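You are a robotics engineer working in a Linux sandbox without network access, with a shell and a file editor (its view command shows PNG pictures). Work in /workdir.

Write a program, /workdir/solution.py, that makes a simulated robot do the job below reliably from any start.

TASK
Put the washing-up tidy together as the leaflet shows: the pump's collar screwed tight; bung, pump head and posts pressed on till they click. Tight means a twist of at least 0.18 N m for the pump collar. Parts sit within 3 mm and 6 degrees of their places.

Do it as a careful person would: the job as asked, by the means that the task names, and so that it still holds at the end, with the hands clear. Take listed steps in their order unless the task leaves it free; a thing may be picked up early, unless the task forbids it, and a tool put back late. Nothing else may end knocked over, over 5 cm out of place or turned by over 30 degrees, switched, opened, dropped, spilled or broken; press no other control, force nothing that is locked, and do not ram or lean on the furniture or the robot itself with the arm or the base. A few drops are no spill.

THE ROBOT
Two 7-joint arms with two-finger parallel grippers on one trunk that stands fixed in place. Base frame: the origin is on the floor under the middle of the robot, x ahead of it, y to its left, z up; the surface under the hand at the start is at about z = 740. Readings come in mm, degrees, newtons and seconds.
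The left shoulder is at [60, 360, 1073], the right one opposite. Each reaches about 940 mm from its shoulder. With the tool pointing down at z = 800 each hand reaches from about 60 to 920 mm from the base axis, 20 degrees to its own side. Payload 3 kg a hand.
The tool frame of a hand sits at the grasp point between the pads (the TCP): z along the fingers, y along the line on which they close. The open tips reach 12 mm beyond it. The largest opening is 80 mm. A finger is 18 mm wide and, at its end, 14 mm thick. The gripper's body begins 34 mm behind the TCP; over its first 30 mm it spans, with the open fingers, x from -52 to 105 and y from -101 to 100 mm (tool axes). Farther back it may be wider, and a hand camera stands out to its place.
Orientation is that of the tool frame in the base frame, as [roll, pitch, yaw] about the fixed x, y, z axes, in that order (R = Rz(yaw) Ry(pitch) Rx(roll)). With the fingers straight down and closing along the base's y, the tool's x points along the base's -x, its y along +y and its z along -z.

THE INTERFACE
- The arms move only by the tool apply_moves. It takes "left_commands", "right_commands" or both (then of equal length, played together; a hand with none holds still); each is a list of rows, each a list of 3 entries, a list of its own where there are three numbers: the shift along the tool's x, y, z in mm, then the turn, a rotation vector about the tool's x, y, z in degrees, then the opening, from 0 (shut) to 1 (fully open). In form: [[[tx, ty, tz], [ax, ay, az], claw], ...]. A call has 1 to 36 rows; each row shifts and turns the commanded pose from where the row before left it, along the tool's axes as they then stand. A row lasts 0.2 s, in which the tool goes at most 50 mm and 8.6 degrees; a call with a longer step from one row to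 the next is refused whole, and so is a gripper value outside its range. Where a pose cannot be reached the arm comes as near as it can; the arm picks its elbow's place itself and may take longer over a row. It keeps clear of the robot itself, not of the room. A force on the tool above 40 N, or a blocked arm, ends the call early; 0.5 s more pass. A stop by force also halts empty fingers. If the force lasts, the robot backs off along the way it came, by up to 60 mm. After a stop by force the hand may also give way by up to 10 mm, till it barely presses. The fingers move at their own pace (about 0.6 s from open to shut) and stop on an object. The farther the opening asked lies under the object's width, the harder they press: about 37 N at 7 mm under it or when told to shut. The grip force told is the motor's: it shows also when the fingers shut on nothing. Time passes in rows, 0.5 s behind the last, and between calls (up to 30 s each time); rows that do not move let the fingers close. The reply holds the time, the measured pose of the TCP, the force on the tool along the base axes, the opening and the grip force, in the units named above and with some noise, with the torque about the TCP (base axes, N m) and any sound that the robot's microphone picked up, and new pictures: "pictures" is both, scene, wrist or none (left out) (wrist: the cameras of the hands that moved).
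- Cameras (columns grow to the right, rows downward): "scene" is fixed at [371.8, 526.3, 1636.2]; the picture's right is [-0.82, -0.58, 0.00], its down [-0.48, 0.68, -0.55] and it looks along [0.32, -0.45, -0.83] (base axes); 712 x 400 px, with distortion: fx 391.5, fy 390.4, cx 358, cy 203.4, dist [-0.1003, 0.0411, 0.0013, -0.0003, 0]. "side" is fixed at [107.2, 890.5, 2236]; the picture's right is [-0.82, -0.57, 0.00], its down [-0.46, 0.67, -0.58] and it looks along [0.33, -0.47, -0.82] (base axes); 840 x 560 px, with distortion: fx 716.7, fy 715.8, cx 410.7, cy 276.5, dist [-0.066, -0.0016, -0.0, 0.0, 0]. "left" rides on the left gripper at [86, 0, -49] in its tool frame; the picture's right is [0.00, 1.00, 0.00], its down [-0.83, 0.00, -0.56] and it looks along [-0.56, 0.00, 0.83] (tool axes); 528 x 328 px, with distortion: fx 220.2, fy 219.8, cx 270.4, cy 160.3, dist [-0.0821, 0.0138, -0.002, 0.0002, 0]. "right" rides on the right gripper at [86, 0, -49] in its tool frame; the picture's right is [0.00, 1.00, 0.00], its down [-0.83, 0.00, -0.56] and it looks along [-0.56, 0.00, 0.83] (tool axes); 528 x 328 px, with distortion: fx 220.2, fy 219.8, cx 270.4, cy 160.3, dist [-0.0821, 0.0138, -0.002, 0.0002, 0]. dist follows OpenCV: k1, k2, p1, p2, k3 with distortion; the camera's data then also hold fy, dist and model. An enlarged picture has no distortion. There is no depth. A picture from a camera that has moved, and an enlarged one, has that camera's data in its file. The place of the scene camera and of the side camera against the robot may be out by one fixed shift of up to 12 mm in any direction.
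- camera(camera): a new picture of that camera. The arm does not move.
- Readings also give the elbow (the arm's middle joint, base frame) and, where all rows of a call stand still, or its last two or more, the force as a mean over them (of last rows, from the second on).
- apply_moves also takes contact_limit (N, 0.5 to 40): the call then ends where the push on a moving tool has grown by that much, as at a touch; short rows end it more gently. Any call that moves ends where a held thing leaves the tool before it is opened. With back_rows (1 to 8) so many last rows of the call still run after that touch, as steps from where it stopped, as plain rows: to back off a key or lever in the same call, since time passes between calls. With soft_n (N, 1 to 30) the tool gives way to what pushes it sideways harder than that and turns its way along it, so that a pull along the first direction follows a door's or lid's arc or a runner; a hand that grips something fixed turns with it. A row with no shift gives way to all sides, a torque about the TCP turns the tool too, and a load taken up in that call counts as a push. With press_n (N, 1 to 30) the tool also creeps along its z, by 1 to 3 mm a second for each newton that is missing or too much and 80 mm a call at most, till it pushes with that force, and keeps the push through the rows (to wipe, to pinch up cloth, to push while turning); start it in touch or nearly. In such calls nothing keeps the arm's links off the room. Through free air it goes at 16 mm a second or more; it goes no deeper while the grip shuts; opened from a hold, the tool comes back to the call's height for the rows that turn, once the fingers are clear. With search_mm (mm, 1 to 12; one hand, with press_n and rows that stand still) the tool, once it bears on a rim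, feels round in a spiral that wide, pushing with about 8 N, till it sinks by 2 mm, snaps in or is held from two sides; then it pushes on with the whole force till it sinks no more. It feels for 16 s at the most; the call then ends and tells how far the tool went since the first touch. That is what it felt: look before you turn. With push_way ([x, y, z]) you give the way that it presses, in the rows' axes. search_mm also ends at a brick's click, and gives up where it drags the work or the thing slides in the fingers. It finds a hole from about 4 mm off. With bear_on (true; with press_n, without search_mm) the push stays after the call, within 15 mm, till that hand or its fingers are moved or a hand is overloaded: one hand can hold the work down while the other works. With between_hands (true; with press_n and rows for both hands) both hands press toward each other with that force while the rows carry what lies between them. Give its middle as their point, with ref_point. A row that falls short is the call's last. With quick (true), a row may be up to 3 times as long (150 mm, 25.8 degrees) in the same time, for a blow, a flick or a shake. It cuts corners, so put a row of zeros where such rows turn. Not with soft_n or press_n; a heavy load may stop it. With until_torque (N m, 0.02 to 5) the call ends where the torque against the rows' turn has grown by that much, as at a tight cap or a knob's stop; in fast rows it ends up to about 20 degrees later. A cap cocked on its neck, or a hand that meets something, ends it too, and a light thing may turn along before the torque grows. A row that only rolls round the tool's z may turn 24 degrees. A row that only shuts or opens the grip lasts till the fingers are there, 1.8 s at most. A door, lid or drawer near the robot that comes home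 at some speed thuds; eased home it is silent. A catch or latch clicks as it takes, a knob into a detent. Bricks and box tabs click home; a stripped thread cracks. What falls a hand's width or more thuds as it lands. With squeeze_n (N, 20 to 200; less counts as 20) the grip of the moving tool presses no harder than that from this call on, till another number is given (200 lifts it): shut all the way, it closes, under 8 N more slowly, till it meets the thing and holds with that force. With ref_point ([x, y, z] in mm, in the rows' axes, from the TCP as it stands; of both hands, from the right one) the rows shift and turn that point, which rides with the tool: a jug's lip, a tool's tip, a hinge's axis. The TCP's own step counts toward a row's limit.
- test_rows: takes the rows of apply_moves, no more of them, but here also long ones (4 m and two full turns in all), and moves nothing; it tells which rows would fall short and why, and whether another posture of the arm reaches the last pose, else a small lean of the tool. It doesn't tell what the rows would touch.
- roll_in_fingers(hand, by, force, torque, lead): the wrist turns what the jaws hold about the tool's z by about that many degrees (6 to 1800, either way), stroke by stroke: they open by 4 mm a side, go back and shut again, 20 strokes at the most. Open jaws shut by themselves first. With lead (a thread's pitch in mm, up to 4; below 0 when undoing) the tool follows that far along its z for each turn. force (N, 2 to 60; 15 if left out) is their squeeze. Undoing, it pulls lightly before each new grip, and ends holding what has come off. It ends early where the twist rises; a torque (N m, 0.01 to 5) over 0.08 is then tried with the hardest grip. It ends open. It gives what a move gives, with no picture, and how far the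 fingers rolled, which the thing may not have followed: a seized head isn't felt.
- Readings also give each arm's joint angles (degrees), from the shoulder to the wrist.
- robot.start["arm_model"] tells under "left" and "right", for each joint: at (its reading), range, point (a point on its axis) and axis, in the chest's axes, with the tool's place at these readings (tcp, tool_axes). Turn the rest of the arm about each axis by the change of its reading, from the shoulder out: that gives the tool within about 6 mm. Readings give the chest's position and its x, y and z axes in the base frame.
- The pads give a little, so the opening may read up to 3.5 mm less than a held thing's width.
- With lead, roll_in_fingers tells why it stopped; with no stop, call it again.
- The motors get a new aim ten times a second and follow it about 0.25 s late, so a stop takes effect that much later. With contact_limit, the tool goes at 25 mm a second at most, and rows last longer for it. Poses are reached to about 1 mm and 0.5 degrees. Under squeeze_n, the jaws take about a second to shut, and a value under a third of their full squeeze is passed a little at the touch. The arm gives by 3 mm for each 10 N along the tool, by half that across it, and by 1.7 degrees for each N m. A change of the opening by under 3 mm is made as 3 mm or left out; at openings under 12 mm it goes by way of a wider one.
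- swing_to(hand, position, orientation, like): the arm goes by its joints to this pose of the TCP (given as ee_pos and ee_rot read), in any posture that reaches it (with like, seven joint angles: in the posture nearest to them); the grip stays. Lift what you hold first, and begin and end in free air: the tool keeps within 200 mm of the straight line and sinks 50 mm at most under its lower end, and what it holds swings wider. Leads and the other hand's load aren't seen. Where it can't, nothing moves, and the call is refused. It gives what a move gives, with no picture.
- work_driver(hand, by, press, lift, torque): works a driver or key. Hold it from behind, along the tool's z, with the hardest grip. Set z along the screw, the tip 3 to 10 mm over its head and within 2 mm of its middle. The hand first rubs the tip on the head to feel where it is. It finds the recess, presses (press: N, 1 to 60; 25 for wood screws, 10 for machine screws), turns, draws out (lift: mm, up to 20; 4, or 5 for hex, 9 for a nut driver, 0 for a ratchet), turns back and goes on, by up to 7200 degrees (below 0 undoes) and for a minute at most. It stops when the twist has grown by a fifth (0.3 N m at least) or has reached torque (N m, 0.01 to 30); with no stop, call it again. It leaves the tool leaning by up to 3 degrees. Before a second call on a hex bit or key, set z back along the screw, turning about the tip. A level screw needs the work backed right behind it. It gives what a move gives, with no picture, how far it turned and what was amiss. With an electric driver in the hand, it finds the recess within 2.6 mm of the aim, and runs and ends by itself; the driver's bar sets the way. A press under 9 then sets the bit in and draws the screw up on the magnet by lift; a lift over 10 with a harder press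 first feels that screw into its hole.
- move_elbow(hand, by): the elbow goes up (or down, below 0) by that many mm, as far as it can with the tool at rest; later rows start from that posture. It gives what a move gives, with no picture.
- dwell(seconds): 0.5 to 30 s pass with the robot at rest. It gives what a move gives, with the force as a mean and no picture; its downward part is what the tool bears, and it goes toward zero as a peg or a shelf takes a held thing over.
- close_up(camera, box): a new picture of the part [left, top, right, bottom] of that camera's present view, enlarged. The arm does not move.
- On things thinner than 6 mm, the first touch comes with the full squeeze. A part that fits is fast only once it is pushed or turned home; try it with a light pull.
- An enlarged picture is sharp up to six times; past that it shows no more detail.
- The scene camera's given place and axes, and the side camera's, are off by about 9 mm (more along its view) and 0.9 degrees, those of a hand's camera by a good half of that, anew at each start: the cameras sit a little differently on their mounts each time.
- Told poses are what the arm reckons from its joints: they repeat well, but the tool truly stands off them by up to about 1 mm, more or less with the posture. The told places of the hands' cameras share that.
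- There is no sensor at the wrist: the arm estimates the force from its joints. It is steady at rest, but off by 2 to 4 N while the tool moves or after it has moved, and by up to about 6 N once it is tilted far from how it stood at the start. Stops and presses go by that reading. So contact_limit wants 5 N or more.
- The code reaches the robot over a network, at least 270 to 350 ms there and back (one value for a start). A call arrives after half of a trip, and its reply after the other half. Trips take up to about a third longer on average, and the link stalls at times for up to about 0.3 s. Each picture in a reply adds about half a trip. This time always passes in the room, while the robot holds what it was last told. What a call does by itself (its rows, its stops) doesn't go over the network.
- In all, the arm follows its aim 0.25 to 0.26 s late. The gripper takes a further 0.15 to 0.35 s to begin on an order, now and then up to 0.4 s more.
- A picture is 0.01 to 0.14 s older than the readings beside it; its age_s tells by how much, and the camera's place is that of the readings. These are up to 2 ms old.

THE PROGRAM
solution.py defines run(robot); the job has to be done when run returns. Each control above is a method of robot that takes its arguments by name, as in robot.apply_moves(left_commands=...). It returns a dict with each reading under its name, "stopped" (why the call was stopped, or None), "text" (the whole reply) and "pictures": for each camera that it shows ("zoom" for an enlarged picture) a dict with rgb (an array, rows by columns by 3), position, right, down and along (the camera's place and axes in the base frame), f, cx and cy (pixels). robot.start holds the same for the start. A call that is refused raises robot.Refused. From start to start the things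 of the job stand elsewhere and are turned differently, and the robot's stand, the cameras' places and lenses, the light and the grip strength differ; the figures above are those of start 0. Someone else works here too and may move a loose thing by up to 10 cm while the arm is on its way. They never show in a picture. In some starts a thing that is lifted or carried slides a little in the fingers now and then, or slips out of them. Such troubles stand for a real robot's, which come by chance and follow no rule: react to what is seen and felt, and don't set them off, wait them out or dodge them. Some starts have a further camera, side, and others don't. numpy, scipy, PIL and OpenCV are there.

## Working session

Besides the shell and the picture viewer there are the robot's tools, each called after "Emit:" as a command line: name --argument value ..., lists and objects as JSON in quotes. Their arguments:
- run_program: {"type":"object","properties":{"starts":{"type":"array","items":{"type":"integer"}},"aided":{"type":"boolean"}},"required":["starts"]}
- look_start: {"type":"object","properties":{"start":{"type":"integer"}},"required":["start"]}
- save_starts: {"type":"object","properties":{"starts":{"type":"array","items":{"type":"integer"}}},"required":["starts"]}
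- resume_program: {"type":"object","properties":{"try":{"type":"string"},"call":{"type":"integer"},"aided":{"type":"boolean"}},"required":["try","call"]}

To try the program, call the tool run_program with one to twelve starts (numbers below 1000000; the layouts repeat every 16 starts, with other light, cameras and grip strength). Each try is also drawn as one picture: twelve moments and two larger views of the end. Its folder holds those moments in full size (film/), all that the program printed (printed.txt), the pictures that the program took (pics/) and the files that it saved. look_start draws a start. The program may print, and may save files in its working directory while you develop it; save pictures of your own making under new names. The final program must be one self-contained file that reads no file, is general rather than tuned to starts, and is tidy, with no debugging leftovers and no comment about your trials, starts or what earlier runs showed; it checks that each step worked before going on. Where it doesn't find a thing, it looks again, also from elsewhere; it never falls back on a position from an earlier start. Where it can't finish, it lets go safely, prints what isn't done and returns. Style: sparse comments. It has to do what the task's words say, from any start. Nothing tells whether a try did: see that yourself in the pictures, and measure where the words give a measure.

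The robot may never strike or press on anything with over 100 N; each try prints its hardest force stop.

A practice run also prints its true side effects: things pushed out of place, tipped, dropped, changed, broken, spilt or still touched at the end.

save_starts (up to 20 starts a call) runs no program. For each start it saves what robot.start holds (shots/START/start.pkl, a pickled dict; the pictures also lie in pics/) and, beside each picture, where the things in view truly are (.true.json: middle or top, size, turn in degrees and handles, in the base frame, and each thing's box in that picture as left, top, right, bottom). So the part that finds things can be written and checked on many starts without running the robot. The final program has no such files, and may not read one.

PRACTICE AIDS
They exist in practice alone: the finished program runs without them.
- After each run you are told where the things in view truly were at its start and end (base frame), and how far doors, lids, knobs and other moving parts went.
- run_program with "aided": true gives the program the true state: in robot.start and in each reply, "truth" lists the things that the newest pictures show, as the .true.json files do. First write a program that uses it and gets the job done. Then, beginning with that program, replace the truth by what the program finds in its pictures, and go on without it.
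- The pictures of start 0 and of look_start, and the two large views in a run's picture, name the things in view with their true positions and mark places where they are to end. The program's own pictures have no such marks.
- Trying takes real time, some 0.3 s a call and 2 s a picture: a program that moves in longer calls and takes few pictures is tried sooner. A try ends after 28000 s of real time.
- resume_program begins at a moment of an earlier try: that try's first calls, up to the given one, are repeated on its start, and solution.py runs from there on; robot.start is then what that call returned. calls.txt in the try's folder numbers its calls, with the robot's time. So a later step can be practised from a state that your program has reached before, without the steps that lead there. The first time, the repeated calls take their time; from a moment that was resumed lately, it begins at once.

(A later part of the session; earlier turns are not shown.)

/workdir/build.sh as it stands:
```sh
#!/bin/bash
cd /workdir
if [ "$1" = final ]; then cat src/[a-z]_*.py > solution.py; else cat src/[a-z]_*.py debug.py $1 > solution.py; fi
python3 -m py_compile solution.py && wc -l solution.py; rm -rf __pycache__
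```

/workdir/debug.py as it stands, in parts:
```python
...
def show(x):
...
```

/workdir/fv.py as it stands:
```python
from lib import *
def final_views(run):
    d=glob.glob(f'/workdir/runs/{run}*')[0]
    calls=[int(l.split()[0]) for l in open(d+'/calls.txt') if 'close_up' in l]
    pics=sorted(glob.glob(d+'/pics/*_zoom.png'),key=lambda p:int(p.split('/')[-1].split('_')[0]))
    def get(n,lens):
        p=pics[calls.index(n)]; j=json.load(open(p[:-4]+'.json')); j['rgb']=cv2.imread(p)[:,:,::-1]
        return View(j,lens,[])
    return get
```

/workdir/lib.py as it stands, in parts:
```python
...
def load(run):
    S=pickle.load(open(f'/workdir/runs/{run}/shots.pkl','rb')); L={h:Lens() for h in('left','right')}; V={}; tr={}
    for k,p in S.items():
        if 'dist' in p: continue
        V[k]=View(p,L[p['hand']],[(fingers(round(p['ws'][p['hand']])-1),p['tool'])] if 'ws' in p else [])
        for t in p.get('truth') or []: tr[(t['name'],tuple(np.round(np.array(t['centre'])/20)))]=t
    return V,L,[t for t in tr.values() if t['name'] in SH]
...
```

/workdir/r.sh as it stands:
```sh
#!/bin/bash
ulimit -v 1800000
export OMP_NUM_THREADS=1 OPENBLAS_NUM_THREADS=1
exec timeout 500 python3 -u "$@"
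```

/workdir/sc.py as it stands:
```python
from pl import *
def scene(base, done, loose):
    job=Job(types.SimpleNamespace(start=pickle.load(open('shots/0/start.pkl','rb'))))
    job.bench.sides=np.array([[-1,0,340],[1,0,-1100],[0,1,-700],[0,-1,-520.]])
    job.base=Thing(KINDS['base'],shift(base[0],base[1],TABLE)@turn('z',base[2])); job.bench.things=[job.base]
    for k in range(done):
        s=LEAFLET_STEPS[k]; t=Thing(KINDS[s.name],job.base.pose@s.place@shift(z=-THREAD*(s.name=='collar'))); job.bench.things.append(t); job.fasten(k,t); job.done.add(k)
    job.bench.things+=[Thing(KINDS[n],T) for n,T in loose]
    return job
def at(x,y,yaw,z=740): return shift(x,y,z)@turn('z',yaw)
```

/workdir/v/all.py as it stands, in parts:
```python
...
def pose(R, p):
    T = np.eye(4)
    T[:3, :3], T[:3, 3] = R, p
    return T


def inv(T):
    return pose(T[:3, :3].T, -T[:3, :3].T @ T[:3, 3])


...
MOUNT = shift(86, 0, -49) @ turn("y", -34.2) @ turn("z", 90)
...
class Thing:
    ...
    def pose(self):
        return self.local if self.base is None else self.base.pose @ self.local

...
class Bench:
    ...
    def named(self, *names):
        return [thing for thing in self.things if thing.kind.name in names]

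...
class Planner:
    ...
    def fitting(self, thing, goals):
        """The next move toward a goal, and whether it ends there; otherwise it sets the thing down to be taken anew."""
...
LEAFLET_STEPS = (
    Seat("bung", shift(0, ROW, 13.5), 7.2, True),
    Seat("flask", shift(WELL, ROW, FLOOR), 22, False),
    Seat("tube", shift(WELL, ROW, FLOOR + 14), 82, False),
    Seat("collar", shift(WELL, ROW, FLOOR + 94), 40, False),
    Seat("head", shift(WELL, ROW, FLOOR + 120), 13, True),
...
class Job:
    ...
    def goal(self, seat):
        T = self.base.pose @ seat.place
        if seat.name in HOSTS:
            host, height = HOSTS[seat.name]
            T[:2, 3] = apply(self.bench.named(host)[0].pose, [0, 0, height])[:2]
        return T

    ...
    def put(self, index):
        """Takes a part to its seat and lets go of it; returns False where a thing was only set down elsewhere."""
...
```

```bash
cd /workdir; for s in 230 236 242; do grep -A16 "slide_base$" runs/056_start$s/log.txt | grep -A14 -B1 "grasp base" | cut -c1-190 | head -18; done; grep -B12 "missed the post\|missed the divider" runs/056_start236/log.txt | cut -c1-190; ./build.sh final; cp solution.py final_057.py; awk 'length>120' solution.py; grep -n "print(\|open(" solution.py; python3 -m pyflakes solution.py 2>/dev/null
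```

```text
 411  835     slide_base
 411  835       grasp base<549.6 100.6 740.0 t0.0 y165.4> Move(23.8 left w69 <528.5 118.5 775.0 t10.0 y165.4> -> <610.0 160.0 740.0 t0.0 y165.0>)
 414  840           refit base 0.80/0.82 moved [ 0.2  0.5  0.   0.   0.  -0. ]
 414  840         sight = True base<549.4 100.2 740.0 t0.0 y165.3> truth-est [-0.4 -0.2 -0.5] tilt 0 dyaw -0.3 
 416  845         ~ apply 9 [523.9 119.  802.2] F [0.0, -0.8, 0.6] T 0.06 w 80.0   
 421  852         ~ apply 9 [527.8 117.6 775.3] F [1.0, -1.0, 1.1] T 0.07 w 80.0   
 422  854       grasp = None w 69.2 j [ 21  29   3 135 -26   7  34] 
 425  862     slide_base = True  
 425  862 fit_part = False  
 425  862 seek base<610.3 159.8 739.8 t0.4 y164.6>
 431  872   search = (1.01 <609.5 160.5 740.0 t0.0 y164.8>) base [4s]
 431  872 fit_part 6
 431  872   fetch divider
 431  872     slide_base
 431  872     slide_base = False  
 431  872     fitting = (Move(3.4 right w62 <579.4 33.6 766.8 t2.2 y-105.5> -> <448.7 15.0 741.9 t86.0 y-0.0>) False)  
 378  747     slide_base
 378  747       grasp base<552.3 96.9 740.0 t0.0 y-179.8> Move(18.2 left w69 <527.3 108.8 775.0 t10.0 y-179.8> -> <590.0 160.0 740.0 t0.0 y180.0>)
 381  751           refit base 0.69/0.81 moved [-0.4 -1.5  0.   0.   0.  -0.2]
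 381  751         sight = True base<552.6 98.3 740.0 t0.0 y180.0> truth-est [-1.6 -0.3 -0.5] tilt 0 dyaw 0.0 
 383  756         ~ apply 9 [522.5 110.7 802.8] F [0.0, 1.2, 0.0] T 0.06 w 77.7   
 388  762         ~ apply 9 [527.9 110.7 774.9] F [-1.0, 0.7, 0.9] T 0.08 w 77.7   
 389  764       grasp = None w 69.1 j [ 30  29  -3 134 -19   9  45] 
 392  772     slide_base = True  
 392  772 fit_part = False  
 392  772 seek base<589.4 159.2 739.9 t0.1 y179.8>
 398  782   search = (1.02 <589.3 158.3 740.0 t0.0 y179.7>) base [3s]
 398  782 fit_part 6
 398  782   fetch divider
 398  782     slide_base
 398  782     slide_base = False  
 398  782     fitting = (None True)  
 391  806     slide_base
 391  806       grasp base<550.7 100.1 740.0 t0.0 y164.7> Move(16.5 left w69 <529.8 118.3 775.0 t10.0 y164.7> -> <590.0 140.0 740.0 t0.0 y180.0>)
 394  810           refit base 0.73/0.79 moved [0.4 0.4 0.  0.  0.  0.2]
 394  810         sight = True base<550.2 99.9 740.0 t0.0 y164.9> truth-est [-0.2  0.1 -0.5] tilt 0 dyaw 0.1 
 396  815         ~ apply 9 [524.7 119.4 803.2] F [-0.8, -0.6, 1.7] T 0.04 w 80.0   
 401  821         ~ apply 9 [528.5 118.  775.6] F [0.8, -1.5, 1.7] T 0.16 w 80.0   
 402  823       grasp = None w 69.1 j [ 21  28   3 135 -23   7  31] 
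 405  830     slide_base = True  
 405  830 fit_part = False  
 405  830 seek base<590.5 140.6 739.4 t0.0 y179.9>
 411  840   search = (1.02 <590.3 139.3 740.0 t0.0 y-180.0>) base [3s]
 411  840 fit_part 6
 411  840   fetch divider
 411  840     slide_base
 411  840     slide_base = False  
 411  840     fitting = (None True)  [22s]
 476  952   fetch divider
 476  952     slide_base
 476  952     slide_base = False  
 476  952     fitting = (Move(19.9 right w62 <528.1 -52.4 765.4 t18.9 y-59.3> -> <564.4 170.4 753.0 t0.0 y-0.3>) True)  
 476  952     pick divider<501.9 -7.4 742.1 t76.9 y-57.2> Move(19.9 right w62 <528.1 -52.4 765.4 t18.9 y-59.3> -> <564.4 170.4 753.0 t0.0 y-0.3>)
 476  952       grasp divider<501.9 -7.4 742.1 t76.9 y-57.2> Move(19.9 right w62 <528.1 -52.4 765.4 t18.9 y-59.3> -> <564.4 170.4 753.0 t0.0 y-0.3>)
 481  965           refit divider 0.78/0.70 moved [ 1.2 -2.  -1.9 -0.3 -1.5 -0.3]
 481  965         sight = True divider<499.4 -7.0 740.5 t75.4 y-58.7> truth-est [ 1.1 -0.9  1.6] tilt 75 dyaw -0.3 
 483  970         ~ apply 9 [529.4 -58.5 792.2] F [0.6, -1.7, 0.8] T 0.1 w 76.3   
 488  976         ~ apply 9 [526.3 -51.7 768.5] F [1.1, -1.5, 1.3] T 0.06 w 76.1   stopped in row 7 (right hand): the force on the tool changed by as muc
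 490  979         seek divider<499.4 -7.0 740.5 t75.4 y-58.7>
 498  995           search = (1.24 <501.3 -7.4 742.5 t77.7 y-65.1>) divider [2s]
 498  995         TROUBLE the hand missed the divider
--
 618 1216 fit_part = True  [2s]
 618 1216 fit_part 8
 618 1216   fetch post
 618 1216     fitting = (Move(3.0 right w13 <769.9 -201.7 884.0 t10.0 y-94.8> -> <693.0 115.9 754.5 t0.0 y-150.4>) True)  
 618 1216     fitting = (Move(3.0 right w13 <765.4 -256.3 884.0 t10.0 y-112.5> -> <693.0 115.9 754.5 t0.0 y-30.4>) True)  
 618 1216     pick post<769.9 -201.7 745.0 t0.0 y-94.8> Move(3.0 right w13 <769.9 -201.7 884.0 t10.0 y-94.8> -> <693.0 115.9 754.5 t0.0 y-150.4>)
 618 1216       grasp post<769.9 -201.7 745.0 t0.0 y-94.8> Move(3.0 right w13 <769.9 -201.7 884.0 t10.0 y-94.8> -> <693.0 115.9 754.5 t0.0 y-150.4>)
 623 1229           refit post 0.60/0.59 moved [-5.3 -2.   0.   0.  -0.  -0. ]
 623 1229         sight = True post<768.4 -196.3 745.0 t0.0 y-94.8> truth-est [-13.4   8.3   0.5] tilt 0 dyaw 4.8 
 625 1234         ~ apply 9 [ 767.9 -202.1  919.5] F [0.4, -0.9, 1.4] T -0.03 w 27.1   stopped in row 11 (right hand): the force on the tool changed by as mu
 627 1236         seek post<768.4 -196.3 745.0 t0.0 y-94.8>
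 633 1246           search = (1.06 <756.5 -189.3 745.0 t0.0 y-94.8>) post [4s]
 633 1246         TROUBLE the hand missed the post
2268 solution.py
2234:                print(f"Trying again: {trouble}")
2264:            print(f"Not done: {', '.join(undone)}." if undone else "The tidy is assembled.")
```

Emit:
run_program --starts '[243,244,245,246,247]'

```text
start 243: the program ran to its end; ended at 1288 s after 667 calls; force stops 0; side effects: none; picture: runs/057_start243/film.png
truly, at the start (base frame, mm): tidy base middle [700.0, 2.0, 758.0], turned -131.0 degrees; square soap flask middle [948.0, 182.0, 788.0], turned -121.0 degrees; pump tube middle [820.0, 247.0, 809.0], turned -96.0 degrees; sponge divider middle [747.0, -355.0, 777.0], turned -96.0 degrees; sponge divider middle [739.0, -435.0, 777.0], turned -96.0 degrees; brush holder middle [838.0, -344.0, 784.0], turned -96.0 degrees; bamboo bar middle [572.0, -297.0, 752.0], turned -5.0 degrees; pump collar middle [728.0, 368.0, 754.0], turned -96.0 degrees; pump head middle [803.0, 352.0, 759.0], turned 125.0 degrees; drain bung middle [753.0, 242.0, 754.0], turned 41.0 degrees; rail post middle [850.0, -436.0, 827.0], turned -96.0 degrees; rail post middle [844.0, -490.0, 827.0], turned -96.0 degrees; rail insert middle [758.0, -397.0, 749.0], turned -96.0 degrees; pump insert middle [751.0, 305.0, 785.0], turned -96.0 degrees
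truly, at the end (base frame, mm): tidy base middle [548.0, -41.0, 758.0], turned -60.0 degrees; square soap flask middle [494.0, 30.0, 801.0], turned -60.0 degrees; pump tube middle [494.0, 30.0, 827.0], turned -136.0 degrees; sponge divider middle [526.0, -25.0, 785.0], turned -60.0 degrees; sponge divider middle [550.0, -68.0, 785.0], turned 120.0 degrees; brush holder middle [582.0, -122.0, 792.0], turned 46.0 degrees; bamboo bar middle [585.0, -20.0, 908.0], turned 120.0 degrees; pump collar middle [494.0, 30.0, 847.0], turned -116.0 degrees; pump head middle [483.0, 24.0, 887.0], turned -59.0 degrees; drain bung middle [538.0, -47.0, 767.0], turned 164.0 degrees; rail post middle [637.0, -111.0, 836.0], turned -44.0 degrees; rail post middle [532.0, 71.0, 836.0], turned -59.0 degrees; rail insert middle [758.0, -397.0, 749.0], turned -96.0 degrees; pump insert middle [751.0, 305.0, 785.0], turned -96.0 degrees
Trying again: the bung slipped out of the fingers
Trying again: the flask has to be taken another way
Trying again: the flask slipped out of the fingers
The tidy is assembled.

start 244: the program ran to its end; ended at 989 s after 489 calls; force stops 0; side effects: none; picture: runs/057_start244/film.png
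truly, at the start (base frame, mm): tidy base middle [605.0, 201.0, 758.0], turned 52.0 degrees; square soap flask middle [891.0, 578.0, 788.0], turned 57.0 degrees; pump tube middle [720.0, 454.0, 809.0], turned -88.0 degrees; sponge divider middle [615.0, -104.0, 777.0], turned -90.0 degrees; sponge divider middle [616.0, -184.0, 777.0], turned -90.0 degrees; brush holder middle [705.0, -83.0, 784.0], turned -90.0 degrees; bamboo bar middle [560.0, -30.0, 755.0], turned -154.0 degrees; pump collar middle [611.0, 560.0, 754.0], turned -88.0 degrees; pump head middle [591.0, 495.0, 759.0], turned -88.0 degrees; drain bung middle [696.0, 495.0, 754.0], turned -1.0 degrees; rail post middle [726.0, -173.0, 827.0], turned -90.0 degrees; rail post middle [726.0, -228.0, 827.0], turned -90.0 degrees; rail insert middle [631.0, -144.0, 749.0], turned -90.0 degrees; pump insert middle [644.0, 502.0, 785.0], turned -88.0 degrees
truly, at the end (base frame, mm): tidy base middle [590.0, 160.0, 758.0], turned 179.0 degrees; square soap flask middle [679.0, 171.0, 801.0], turned -92.0 degrees; pump tube middle [678.0, 171.0, 827.0], turned 177.0 degrees; sponge divider middle [616.0, 172.0, 785.0], turned 179.0 degrees; sponge divider middle [566.0, 172.0, 785.0], turned 0.0 degrees; brush holder middle [502.0, 173.0, 792.0], turned -172.0 degrees; bamboo bar middle [589.0, 117.0, 908.0], turned -1.0 degrees; pump collar middle [679.0, 171.0, 847.0], turned 149.0 degrees; pump head middle [678.0, 183.0, 887.0], turned 179.0 degrees; drain bung middle [591.0, 172.0, 767.0], turned 85.0 degrees; rail post middle [695.0, 117.0, 836.0], turned -151.0 degrees; rail post middle [485.0, 119.0, 836.0], turned 74.0 degrees; pump insert middle [644.0, 501.0, 785.0], turned -88.0 degrees
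The tidy is assembled.

start 245: the program ran to its end; ended at 897 s after 464 calls; force stops 0; side effects: none; picture: runs/057_start245/film.png
truly, at the start (base frame, mm): tidy base middle [734.0, 73.0, 758.0], turned -82.0 degrees; square soap flask middle [871.0, 498.0, 788.0], turned -168.0 degrees; pump tube middle [790.0, 345.0, 809.0], turned -92.0 degrees; sponge divider middle [686.0, -249.0, 777.0], turned -87.0 degrees; sponge divider middle [690.0, -329.0, 777.0], turned -87.0 degrees; brush holder middle [507.0, -14.0, 779.0], turned 86.0 degrees; bamboo bar middle [606.0, -293.0, 758.0], turned -87.0 degrees; pump collar middle [731.0, 461.0, 754.0], turned 179.0 degrees; pump head middle [705.0, 376.0, 759.0], turned 82.0 degrees; drain bung middle [684.0, 331.0, 759.0], turned -92.0 degrees; rail post middle [799.0, -314.0, 827.0], turned -87.0 degrees; rail post middle [802.0, -369.0, 827.0], turned -87.0 degrees; rail insert middle [703.0, -289.0, 749.0], turned -87.0 degrees; pump insert middle [716.0, 398.0, 785.0], turned -92.0 degrees
truly, at the end (base frame, mm): tidy base middle [592.0, 159.0, 758.0], turned 179.0 degrees; square soap flask middle [679.0, 170.0, 801.0], turned 89.0 degrees; pump tube middle [679.0, 170.0, 827.0], turned -172.0 degrees; sponge divider middle [616.0, 172.0, 785.0], turned 179.0 degrees; sponge divider middle [567.0, 172.0, 785.0], turned 0.0 degrees; brush holder middle [503.0, 172.0, 792.0], turned 93.0 degrees; bamboo bar middle [591.0, 118.0, 908.0], turned 179.0 degrees; pump collar middle [679.0, 170.0, 847.0], turned -170.0 degrees; pump head middle [678.0, 183.0, 887.0], turned -179.0 degrees; drain bung middle [592.0, 171.0, 767.0], turned -160.0 degrees; rail post middle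 [486.0, 119.0, 836.0], turned 75.0 degrees; rail post middle [696.0, 116.0, 836.0], turned -76.0 degrees; pump insert middle [716.0, 398.0, 785.0], turned -92.0 degrees; rail insert middle [703.0, -288.0, 749.0], turned -87.0 degrees
The tidy is assembled.

start 246: the program ran to its end; ended at 1060 s after 560 calls; force stops 0; side effects: none; picture: runs/057_start246/film.png
truly, at the start (base frame, mm): tidy base middle [658.0, 206.0, 758.0], turned 52.0 degrees; square soap flask middle [918.0, 289.0, 788.0], turned -100.0 degrees; pump tube middle [799.0, 471.0, 809.0], turned -80.0 degrees; sponge divider middle [654.0, -160.0, 777.0], turned -81.0 degrees; sponge divider middle [667.0, -239.0, 777.0], turned -81.0 degrees; brush holder middle [703.0, -98.0, 784.0], turned -167.0 degrees; bamboo bar middle [579.0, -212.0, 758.0], turned -81.0 degrees; pump collar middle [715.0, 550.0, 754.0], turned -157.0 degrees; pump head middle [665.0, 492.0, 759.0], turned -80.0 degrees; drain bung middle [727.0, 459.0, 754.0], turned -12.0 degrees; rail post middle [774.0, -211.0, 827.0], turned -81.0 degrees; rail post middle [783.0, -265.0, 827.0], turned -81.0 degrees; rail insert middle [675.0, -197.0, 749.0], turned -81.0 degrees; pump insert middle [716.0, 507.0, 785.0], turned -80.0 degrees
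truly, at the end (base frame, mm): tidy base middle [490.0, 140.0, 758.0], turned 90.0 degrees; square soap flask middle [502.0, 52.0, 801.0], turned 179.0 degrees; pump tube middle [502.0, 52.0, 827.0], turned -132.0 degrees; sponge divider middle [502.0, 114.0, 785.0], turned -90.0 degrees; sponge divider middle [502.0, 165.0, 785.0], turned 90.0 degrees; brush holder middle [501.0, 228.0, 792.0], turned 111.0 degrees; bamboo bar middle [448.0, 139.0, 908.0], turned -90.0 degrees; pump collar middle [502.0, 52.0, 847.0], turned 168.0 degrees; pump head middle [514.0, 52.0, 887.0], turned 90.0 degrees; drain bung middle [502.0, 140.0, 767.0], turned 31.0 degrees; rail post middle [448.0, 35.0, 836.0], turned -45.0 degrees; rail post middle [448.0, 245.0, 836.0], turned 1.0 degrees; pump insert middle [716.0, 507.0, 785.0], turned -80.0 degrees
Trying again: the divider has to be taken another way
Trying again: the post slipped out of the fingers
Trying again: the post was not where it had been seen
The tidy is assembled.

start 247: the program ran to its end; ended at 1403 s after 707 calls; force stops 0; side effects: none; picture: runs/057_start247/film.png
truly, at the start (base frame, mm): tidy base middle [656.0, 96.0, 758.0], turned 14.0 degrees; square soap flask middle [816.0, 243.0, 788.0], turned 38.0 degrees; pump tube middle [721.0, 354.0, 809.0], turned -93.0 degrees; sponge divider middle [658.0, -241.0, 777.0], turned -92.0 degrees; sponge divider middle [655.0, -321.0, 777.0], turned -92.0 degrees; brush holder middle [368.0, -39.0, 779.0], turned -122.0 degrees; bamboo bar middle [575.0, -279.0, 758.0], turned -92.0 degrees; pump collar middle [622.0, 469.0, 754.0], turned -93.0 degrees; pump head middle [596.0, 406.0, 759.0], turned -93.0 degrees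; drain bung middle [623.0, 361.0, 754.0], turned 111.0 degrees; rail post middle [766.0, -314.0, 827.0], turned -92.0 degrees; rail post middle [764.0, -369.0, 827.0], turned -92.0 degrees; pump insert middle [649.0, 408.0, 785.0], turned -93.0 degrees; rail insert middle [671.0, -281.0, 749.0], turned -92.0 degrees; tidy leaflet middle [915.0, -125.0, 873.0], turned -90.0 degrees
truly, at the end (base frame, mm): tidy base middle [529.0, 79.0, 758.0], turned -61.0 degrees; square soap flask middle [476.0, 150.0, 801.0], turned 118.0 degrees; pump tube middle [476.0, 150.0, 827.0], turned 121.0 degrees; sponge divider middle [507.0, 94.0, 785.0], turned -61.0 degrees; sponge divider middle [531.0, 50.0, 785.0], turned 119.0 degrees; brush holder middle [561.0, -5.0, 792.0], turned -146.0 degrees; bamboo bar middle [566.0, 99.0, 908.0], turned -61.0 degrees; pump collar middle [476.0, 150.0, 847.0], turned -71.0 degrees; pump head middle [465.0, 144.0, 887.0], turned -60.0 degrees; drain bung middle [519.0, 73.0, 767.0], turned 15.0 degrees; rail post middle [516.0, 191.0, 836.0], turned -1.0 degrees; rail post middle [616.0, 7.0, 836.0], turned -116.0 degrees; pump insert middle [649.0, 407.0, 785.0], turned -93.0 degrees; rail insert middle [671.0, -281.0, 749.0], turned -92.0 degrees
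Trying again: the head slipped out of the fingers
Trying again: the post slipped out of the fingers
Trying again: the post is not seen in its place
Trying again: the post does not click, so it has to be turned end for end
The tidy is assembled.
```

Emit:
run_program --starts '[248,249,250,251,252]'

```text
start 248: the program ran to its end; ended at 954 s after 475 calls; force stops 0; side effects: none; picture: runs/058_start248/film.png
truly, at the start (base frame, mm): tidy base middle [596.0, -48.0, 758.0], turned -3.0 degrees; square soap flask middle [854.0, 213.0, 788.0], turned 6.0 degrees; pump tube middle [713.0, 250.0, 809.0], turned -92.0 degrees; sponge divider middle [603.0, -354.0, 777.0], turned -82.0 degrees; sponge divider middle [614.0, -433.0, 777.0], turned -82.0 degrees; brush holder middle [697.0, -180.0, 779.0], turned -118.0 degrees; bamboo bar middle [466.0, -253.0, 746.0], turned 18.0 degrees; pump collar middle [616.0, 344.0, 754.0], turned 6.0 degrees; pump head middle [644.0, 227.0, 759.0], turned 4.0 degrees; drain bung middle [608.0, 235.0, 759.0], turned -92.0 degrees; rail post middle [722.0, -409.0, 827.0], turned -82.0 degrees; rail post middle [729.0, -463.0, 827.0], turned -82.0 degrees; rail insert middle [624.0, -392.0, 749.0], turned -82.0 degrees
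truly, at the end (base frame, mm): tidy base middle [490.0, 20.0, 758.0], turned 89.0 degrees; square soap flask middle [500.0, -68.0, 801.0], turned -91.0 degrees; pump tube middle [500.0, -68.0, 827.0], turned 166.0 degrees; sponge divider middle [501.0, -5.0, 785.0], turned -91.0 degrees; sponge divider middle [501.0, 44.0, 785.0], turned -91.0 degrees; brush holder middle [502.0, 107.0, 792.0], turned -102.0 degrees; bamboo bar middle [448.0, 20.0, 908.0], turned 90.0 degrees; pump collar middle [500.0, -68.0, 847.0], turned -56.0 degrees; pump head middle [513.0, -68.0, 887.0], turned 91.0 degrees; drain bung middle [502.0, 20.0, 767.0], turned -116.0 degrees; rail post middle [447.0, -85.0, 836.0], turned 0.0 degrees; rail post middle [449.0, 125.0, 836.0], turned 75.0 degrees; rail insert middle [624.0, -392.0, 749.0], turned -82.0 degrees; pump insert middle [639.0, 302.0, 785.0], turned -92.0 degrees; tidy leaflet middle [915.0, -225.0, 873.0], turned -90.0 degrees
Trying again: the collar was not where it had been seen
The tidy is assembled.

start 249: the program ran to its end; ended at 966 s after 494 calls; force stops 0; side effects: none; picture: runs/058_start249/film.png
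truly, at the start (base frame, mm): tidy base middle [664.0, 116.0, 758.0], turned -97.0 degrees; square soap flask middle [889.0, 409.0, 788.0], turned 157.0 degrees; pump tube middle [715.0, 392.0, 809.0], turned -89.0 degrees; sponge divider middle [634.0, -179.0, 777.0], turned -101.0 degrees; sponge divider middle [619.0, -257.0, 777.0], turned -101.0 degrees; brush holder middle [454.0, -3.0, 779.0], turned 161.0 degrees; bamboo bar middle [474.0, -89.0, 752.0], turned 179.0 degrees; pump collar middle [697.0, 500.0, 754.0], turned 19.0 degrees; pump head middle [632.0, 452.0, 759.0], turned -94.0 degrees; drain bung middle [668.0, 400.0, 754.0], turned 8.0 degrees; rail post middle [729.0, -268.0, 827.0], turned -101.0 degrees; rail post middle [719.0, -322.0, 827.0], turned -101.0 degrees; rail insert middle [641.0, -221.0, 749.0], turned -101.0 degrees; pump insert middle [639.0, 440.0, 785.0], turned -89.0 degrees; tidy leaflet middle [915.0, -75.0, 873.0], turned -90.0 degrees
truly, at the end (base frame, mm): tidy base middle [591.0, 161.0, 758.0], turned 180.0 degrees; square soap flask middle [678.0, 172.0, 801.0], turned 90.0 degrees; pump tube middle [678.0, 173.0, 827.0], turned -180.0 degrees; sponge divider middle [616.0, 172.0, 785.0], turned 0.0 degrees; sponge divider middle [565.0, 174.0, 785.0], turned 0.0 degrees; brush holder middle [503.0, 174.0, 792.0], turned -101.0 degrees; bamboo bar middle [591.0, 120.0, 908.0], turned 0.0 degrees; pump collar middle [678.0, 172.0, 847.0], turned -1.0 degrees; pump head middle [678.0, 185.0, 887.0], turned -180.0 degrees; drain bung middle [591.0, 173.0, 767.0], turned 85.0 degrees; rail post middle [485.0, 119.0, 836.0], turned 75.0 degrees; rail post middle [695.0, 119.0, 836.0], turned -137.0 degrees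; pump insert middle [639.0, 440.0, 785.0], turned -89.0 degrees; rail insert middle [641.0, -221.0, 749.0], turned -101.0 degrees
The tidy is assembled.

start 250: the program ran to its end; ended at 1754 s after 827 calls; force stops 1, the hardest at 42 N; side effects: none; picture: runs/058_start250/film.png
truly, at the start (base frame, mm): tidy base middle [706.0, 94.0, 758.0], turned -35.0 degrees; square soap flask middle [918.0, 542.0, 788.0], turned 72.0 degrees; pump tube middle [825.0, 400.0, 809.0], turned -90.0 degrees; sponge divider middle [752.0, -194.0, 777.0], turned -87.0 degrees; sponge divider middle [757.0, -274.0, 777.0], turned -87.0 degrees; brush holder middle [484.0, -39.0, 779.0], turned 42.0 degrees; bamboo bar middle [673.0, -239.0, 758.0], turned -87.0 degrees; pump collar middle [789.0, 508.0, 754.0], turned -128.0 degrees; pump head middle [698.0, 474.0, 759.0], turned 25.0 degrees; drain bung middle [797.0, 449.0, 754.0], turned 59.0 degrees; rail post middle [866.0, -257.0, 827.0], turned -87.0 degrees; rail post middle [869.0, -312.0, 827.0], turned -87.0 degrees; rail insert middle [770.0, -233.0, 749.0], turned -87.0 degrees; tidy leaflet middle [1015.0, -75.0, 873.0], turned -90.0 degrees
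truly, at the end (base frame, mm): tidy base middle [591.0, 140.0, 758.0], turned -180.0 degrees; square soap flask middle [679.0, 153.0, 801.0], turned -1.0 degrees; pump tube middle [679.0, 152.0, 827.0], turned -160.0 degrees; sponge divider middle [616.0, 153.0, 785.0], turned -180.0 degrees; sponge divider middle [566.0, 153.0, 785.0], turned -180.0 degrees; brush holder middle [503.0, 152.0, 792.0], turned 169.0 degrees; bamboo bar middle [591.0, 98.0, 908.0], turned 180.0 degrees; pump collar middle [679.0, 153.0, 847.0], turned 138.0 degrees; pump head middle [679.0, 165.0, 887.0], turned -179.0 degrees; drain bung middle [591.0, 152.0, 767.0], turned 89.0 degrees; rail post middle [486.0, 98.0, 836.0], turned -151.0 degrees; rail post middle [696.0, 98.0, 836.0], turned -5.0 degrees; pump insert middle [750.0, 450.0, 785.0], turned -90.0 degrees; rail insert middle [770.0, -233.0, 749.0], turned -87.0 degrees
Trying again: the divider slipped out of the fingers
Trying again: the post slipped out of the fingers
Trying again: the hand missed the post
Trying again: the post lies where neither hand can take it
Trying again: the post lies where neither hand can take it
Trying again: the post is not seen in its place
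Trying again: the post was not where it had been seen
Trying again: the post does not click, so it has to be turned end for end
Trying again: the post slipped out of the fingers
The tidy is assembled.

start 251: the program ran to its end; ended at 1233 s after 584 calls; force stops 2, the hardest at 42 N; side effects: none; picture: runs/058_start251/film.png
truly, at the start (base frame, mm): tidy base middle [685.0, 154.0, 758.0], turned 147.0 degrees; square soap flask middle [887.0, 205.0, 788.0], turned -151.0 degrees; pump tube middle [825.0, 400.0, 809.0], turned -90.0 degrees; sponge divider middle [694.0, -162.0, 777.0], turned -79.0 degrees; sponge divider middle [709.0, -241.0, 777.0], turned -79.0 degrees; brush holder middle [676.0, -50.0, 779.0], turned 161.0 degrees; bamboo bar middle [621.0, -217.0, 758.0], turned -79.0 degrees; pump collar middle [707.0, 509.0, 754.0], turned -113.0 degrees; pump head middle [697.0, 445.0, 759.0], turned -90.0 degrees; drain bung middle [801.0, 446.0, 754.0], turned -90.0 degrees; rail post middle [815.0, -210.0, 827.0], turned -79.0 degrees; rail post middle [826.0, -264.0, 827.0], turned -79.0 degrees; rail insert middle [716.0, -199.0, 749.0], turned -79.0 degrees; pump insert middle [750.0, 450.0, 785.0], turned -90.0 degrees
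truly, at the end (base frame, mm): tidy base middle [494.0, 102.0, 758.0], turned 88.0 degrees; square soap flask middle [503.0, 14.0, 801.0], turned 88.0 degrees; pump tube middle [502.0, 14.0, 827.0], turned 102.0 degrees; sponge divider middle [765.0, 65.0, 744.0], turned 90.0 degrees; sponge divider middle [506.0, 76.0, 785.0], turned 88.0 degrees; brush holder middle [676.0, -50.0, 779.0], turned 161.0 degrees; bamboo bar middle [480.0, -331.0, 746.0], turned -60.0 degrees; pump collar middle [503.0, 14.0, 847.0], turned -164.0 degrees; pump head middle [515.0, 15.0, 887.0], turned 92.0 degrees; drain bung middle [506.0, 101.0, 767.0], turned 30.0 degrees; rail post middle [467.0, -136.0, 747.0], turned -150.0 degrees; rail post middle [632.0, 187.0, 746.0], turned 61.0 degrees; pump insert middle [750.0, 450.0, 785.0], turned -90.0 degrees
Trying again: the right arm was stopped: stopped in row 31 (right hand): the arm was blocked (forearm on something outside); the commanded pose is now the measured one
Trying again: the divider is not seen in its place
Trying again: the right arm fell short of its aim
Trying again: the divider cannot be put down as it is held
Trying again: the divider cannot be put down as it is held
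Trying again: the right arm fell short of its aim
Trying again: the right arm fell short of its aim
Trying again: the left arm was stopped: stopped in row 2 (left hand): the force on the tool passed its limit at 42 N (the readings are from after the stop); the commanded pose is now the measured one
Trying again: the divider cannot be put down as it is held
Trying again: the divider cannot be put down as it is held
Trying again: the left arm was stopped: stopped in row 7 (left hand): the force on the tool passed its limit at 42 N (the readings are from after the stop); the commanded pose is now the measured one
Not done: divider, divider, cup, post, post, bar.

start 252: the program ran to its end; ended at 1085 s after 541 calls; force stops 0; side effects: none; picture: runs/058_start252/film.png
truly, at the start (base frame, mm): tidy base middle [679.0, 161.0, 758.0], turned 97.0 degrees; square soap flask middle [527.0, 309.0, 788.0], turned -23.0 degrees; pump tube middle [780.0, 448.0, 809.0], turned -93.0 degrees; sponge divider middle [665.0, -122.0, 777.0], turned -95.0 degrees; sponge divider middle [658.0, -202.0, 777.0], turned -95.0 degrees; brush holder middle [818.0, 61.0, 779.0], turned 2.0 degrees; bamboo bar middle [580.0, -155.0, 758.0], turned -95.0 degrees; pump collar middle [695.0, 557.0, 754.0], turned 14.0 degrees; pump head middle [651.0, 452.0, 759.0], turned -91.0 degrees; drain bung middle [717.0, 480.0, 754.0], turned -60.0 degrees; rail post middle [769.0, -200.0, 827.0], turned -95.0 degrees; rail post middle [765.0, -255.0, 827.0], turned -95.0 degrees; rail insert middle [676.0, -163.0, 749.0], turned -95.0 degrees; pump insert middle [708.0, 502.0, 785.0], turned -93.0 degrees
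truly, at the end (base frame, mm): tidy base middle [531.0, 121.0, 758.0], turned 0.0 degrees; square soap flask middle [443.0, 108.0, 801.0], turned -91.0 degrees; pump tube middle [442.0, 109.0, 827.0], turned -129.0 degrees; sponge divider middle [506.0, 109.0, 785.0], turned -180.0 degrees; sponge divider middle [556.0, 108.0, 785.0], turned 180.0 degrees; brush holder middle [620.0, 109.0, 792.0], turned -79.0 degrees; bamboo bar middle [531.0, 163.0, 908.0], turned 0.0 degrees; pump collar middle [443.0, 108.0, 847.0], turned 139.0 degrees; pump head middle [442.0, 96.0, 887.0], turned 0.0 degrees; drain bung middle [531.0, 108.0, 767.0], turned 60.0 degrees; rail post middle [636.0, 163.0, 836.0], turned -88.0 degrees; rail post middle [426.0, 162.0, 836.0], turned 49.0 degrees; pump insert middle [708.0, 502.0, 785.0], turned -93.0 degrees
Trying again: the collar slipped out of the fingers
Trying again: the collar was not where it had been seen
The tidy is assembled.
```

```bash
cd /workdir; ls runs/058_start251; grep -n -i "block\|stop" runs/058_start251/calls.txt | head; sed -n '1,3p' runs/058_start251/calls.txt; awk '$4!="close_up" && $4!="test_rows"' runs/058_start251/calls.txt | wc -l; ls runs/058_start251/film | head -30
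```

```text
calls.txt
film
film.png
pics
printed.txt
solution.py
1 0.2 s test_rows
2 3.6 s apply_moves
3 3.9 s test_rows
386
00_0s.png
01_39s.png
02_70s.png
03_138s.png
04_204s.png
05_299s.png
06_379s.png
07_535s.png
08_751s.png
09_991s.png
10_1102s.png
11_1233s.png
```

View /workdir/runs/058_start251/film.png

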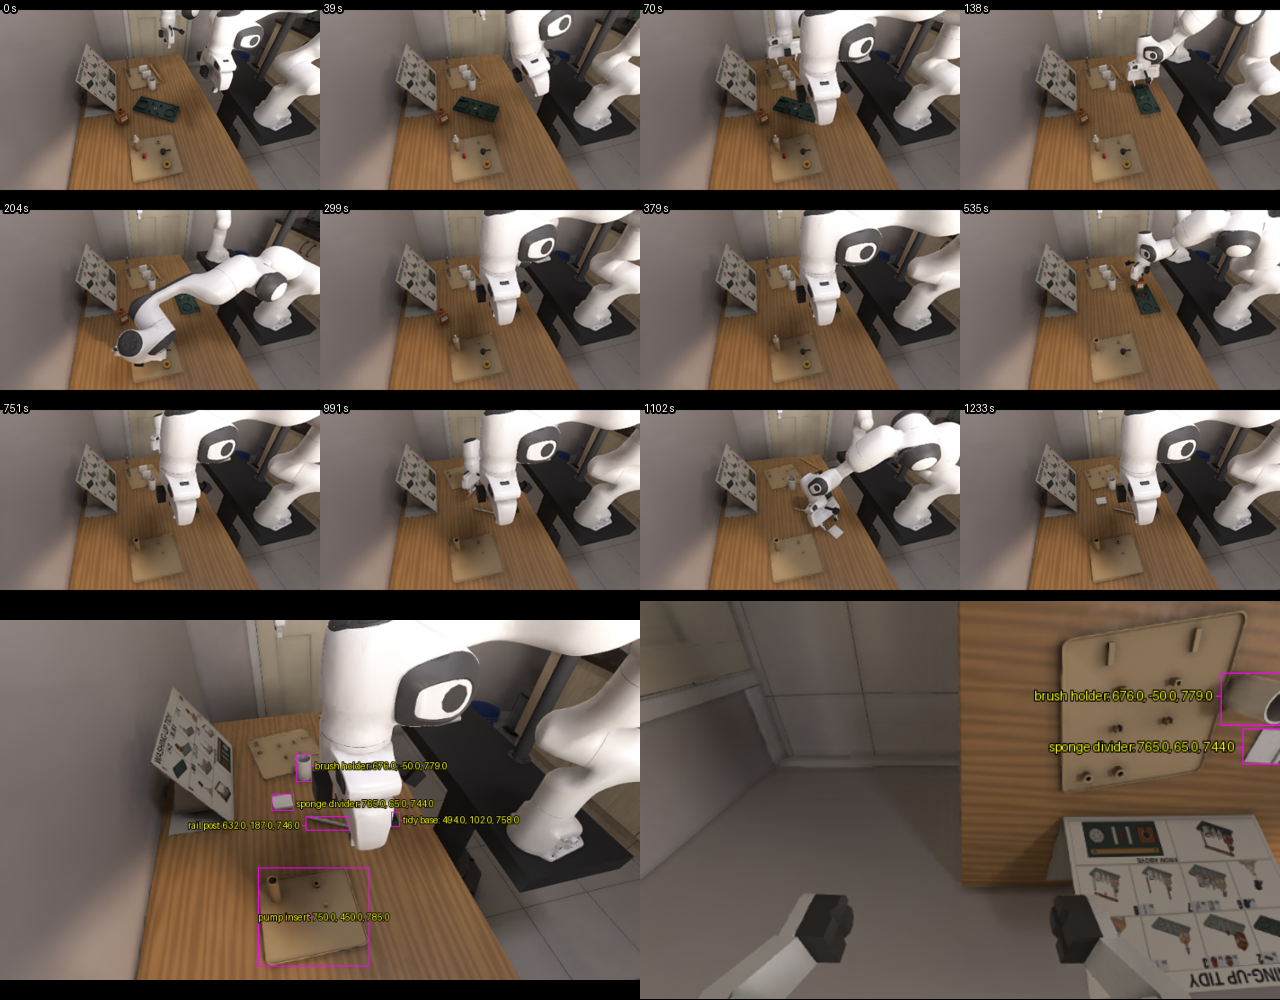

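```bash
cd /workdir && cat > t15.py <<'E'
from fv import *
from sc import *
d='runs/058_start251'
L=[l.split() for l in open(d+'/calls.txt')]
calls=[(int(l[0]),float(l[1])) for l in L if 'close_up' in l]
pics=sorted(glob.glob(d+'/pics/*_zoom.png'),key=lambda p:int(p.split('/')[-1].split('_')[0]))
for (n,t),p in zip(calls,pics):
    if t>540:
        j=json.load(open(p[:-4]+'.json')); C=pose(np.array([j['right'],j['down'],j['along']]).T,j['position'])@inv(MOUNT)
        print(n,t,show(C),np.round(C[:3,2],2))
print([ (l[0],l[1],l[3]) for l in L if l[3] not in ('close_up','test_rows','apply_moves')])
job=scene((494,102,88),5,[('divider',at(694,-162,-79,745)),('divider',at(709,-241,-79,745)),('cup',at(676,-50,0)),('bar',at(621,-217,-79,752)),('post',at(815,-210,0,745)),('post',at(826,-264,0,745)),('rail tray',at(716,-199,-79)),('pump tray',at(750,450,-90))])
for th in job.bench.named('divider'):
  for k in (5,6):
    m,direct=job.planner.fitting(th,[job.goal(LEAFLET_STEPS[k])]); print(k,m and (round(m.cost,1),m.arm.name,m.width,show(m.take),show(m.put@inv(th.pose)@m.take)),direct)
E
./r.sh t15.py | head -90
```

```text
306 621.0 <503.3 13.7 926.7 t0.3 y117.4> [-0.  0. -1.]
309 626.0 <709.5 444.9 838.3 t0.3 y179.2> [-0. -0. -1.]
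321 649.1 <503.6 10.3 933.1 t0.3 y0.5> [ 0.    0.01 -1.  ]
332 667.8 <501.5 12.1 963.3 t0.5 y0.7> [-0.    0.01 -1.  ]
337 687.5 <698.7 -236.3 895.7 t14.1 y159.9> [-0.23  0.08 -0.97]
340 691.2 <698.9 -243.6 896.1 t14.3 y-160.0> [-0.23 -0.08 -0.97]
343 696.2 <683.7 -158.4 896.7 t14.0 y159.9> [-0.23  0.08 -0.97]
346 699.9 <682.7 -165.7 895.8 t13.9 y-160.4> [-0.23 -0.08 -0.97]
349 716.9 <635.9 -306.0 837.5 t10.0 y-78.7> [-0.01  0.17 -0.98]
361 734.7 <520.0 -399.0 788.6 t10.2 y-60.4> [-0.09  0.15 -0.98]
366 743.3 <525.9 -409.5 824.1 t10.0 y-60.4> [-0.08  0.15 -0.98]
369 755.2 <756.0 -165.6 912.9 t61.6 y-37.0> [ 0.7  -0.53 -0.48]
381 778.3 <491.9 -181.5 789.2 t28.2 y-60.3> [-0.24  0.41 -0.88]
386 787.1 <509.0 -210.0 817.2 t28.2 y-59.7> [-0.24  0.4  -0.88]
389 798.9 <804.6 -318.7 929.2 t44.8 y-109.0> [ 0.22  0.67 -0.71]
405 826.7 <587.3 213.3 801.7 t38.2 y-25.0> [ 0.52 -0.33 -0.79]
410 835.4 <550.9 237.3 819.7 t39.1 y-25.7> [ 0.53 -0.34 -0.78]
414 855.8 <720.3 -293.1 856.4 t38.7 y100.7> [-0.12  0.61 -0.78]
427 886.3 <503.1 85.4 857.3 t39.4 y-89.3> [ 0.   -0.63 -0.77]
438 903.5 <507.7 129.4 859.7 t39.2 y-91.6> [-0.02 -0.63 -0.77]
441 907.3 <507.8 65.9 907.4 t0.7 y-80.0> [-0.    0.01 -1.  ]
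446 918.6 <447.3 229.6 1238.0 t14.1 y109.9> [-0.08  0.23 -0.97]
449 923.9 <366.4 56.0 1238.0 t14.1 y-160.4> [-0.23 -0.08 -0.97]
454 937.7 <506.9 65.5 907.7 t0.8 y-80.1> [-0.01  0.01 -1.  ]
458 954.0 <706.1 -214.3 854.9 t39.1 y100.8> [-0.12  0.62 -0.78]
482 1025.8 <637.6 53.3 827.9 t38.8 y132.9> [-0.43  0.45 -0.78]
487 1035.1 <666.5 21.7 851.2 t37.7 y132.7> [-0.42  0.44 -0.79]
492 1044.6 <607.4 124.4 1056.0 t14.2 y110.4> [-0.09  0.23 -0.97]
495 1049.9 <567.3 36.9 1055.6 t14.5 y-160.1> [-0.23 -0.09 -0.97]
498 1059.5 <664.8 60.9 820.4 t22.6 y-137.1> [-0.28 -0.26 -0.92]
510 1080.4 <509.8 360.5 787.7 t22.4 y-150.1> [-0.33 -0.19 -0.92]
515 1089.0 <532.7 373.3 820.7 t22.1 y-150.3> [-0.32 -0.19 -0.93]
518 1097.7 <547.5 295.2 803.9 t46.8 y120.0> [-0.36  0.63 -0.68]
533 1128.4 <534.5 360.4 789.3 t46.5 y180.0> [-0.73  0.   -0.69]
538 1136.7 <588.0 360.4 796.7 t58.8 y-179.7> [-0.86 -0.   -0.52]
541 1143.8 <553.4 361.2 822.2 t19.8 y180.0> [-0.34 -0.   -0.94]
553 1163.2 <519.9 376.5 787.1 t20.0 y-120.1> [-0.17 -0.3  -0.94]
558 1171.6 <532.8 399.2 820.5 t21.8 y-120.0> [-0.18 -0.32 -0.93]
561 1180.8 <537.7 407.7 818.2 t27.9 y60.3> [-0.24 -0.4  -0.88]
577 1217.7 <764.7 84.1 790.2 t28.0 y89.7> [ 0.01 -0.47 -0.88]
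582 1227.0 <765.2 117.4 818.4 t28.3 y90.0> [-0.   -0.47 -0.88]
[('274', '504.3', 'roll_in_fingers'), ('276', '535.4', 'roll_in_fingers'), ('282', '570.2', 'roll_in_fingers'), ('284', '585.6', 'roll_in_fingers')]
5 None True
6 (np.float64(5.4), 'right', 62, '<694.0 -162.0 800.0 t20.0 y-79.0>', '<506.9 126.6 808.0 t20.0 y-92.0>') True
5 None True
6 (np.float64(27.5), 'right', 11.5, '<691.3 -244.4 804.0 t30.0 y-169.0>', '<524.9 125.9 812.0 t30.0 y-2.0>') True
```

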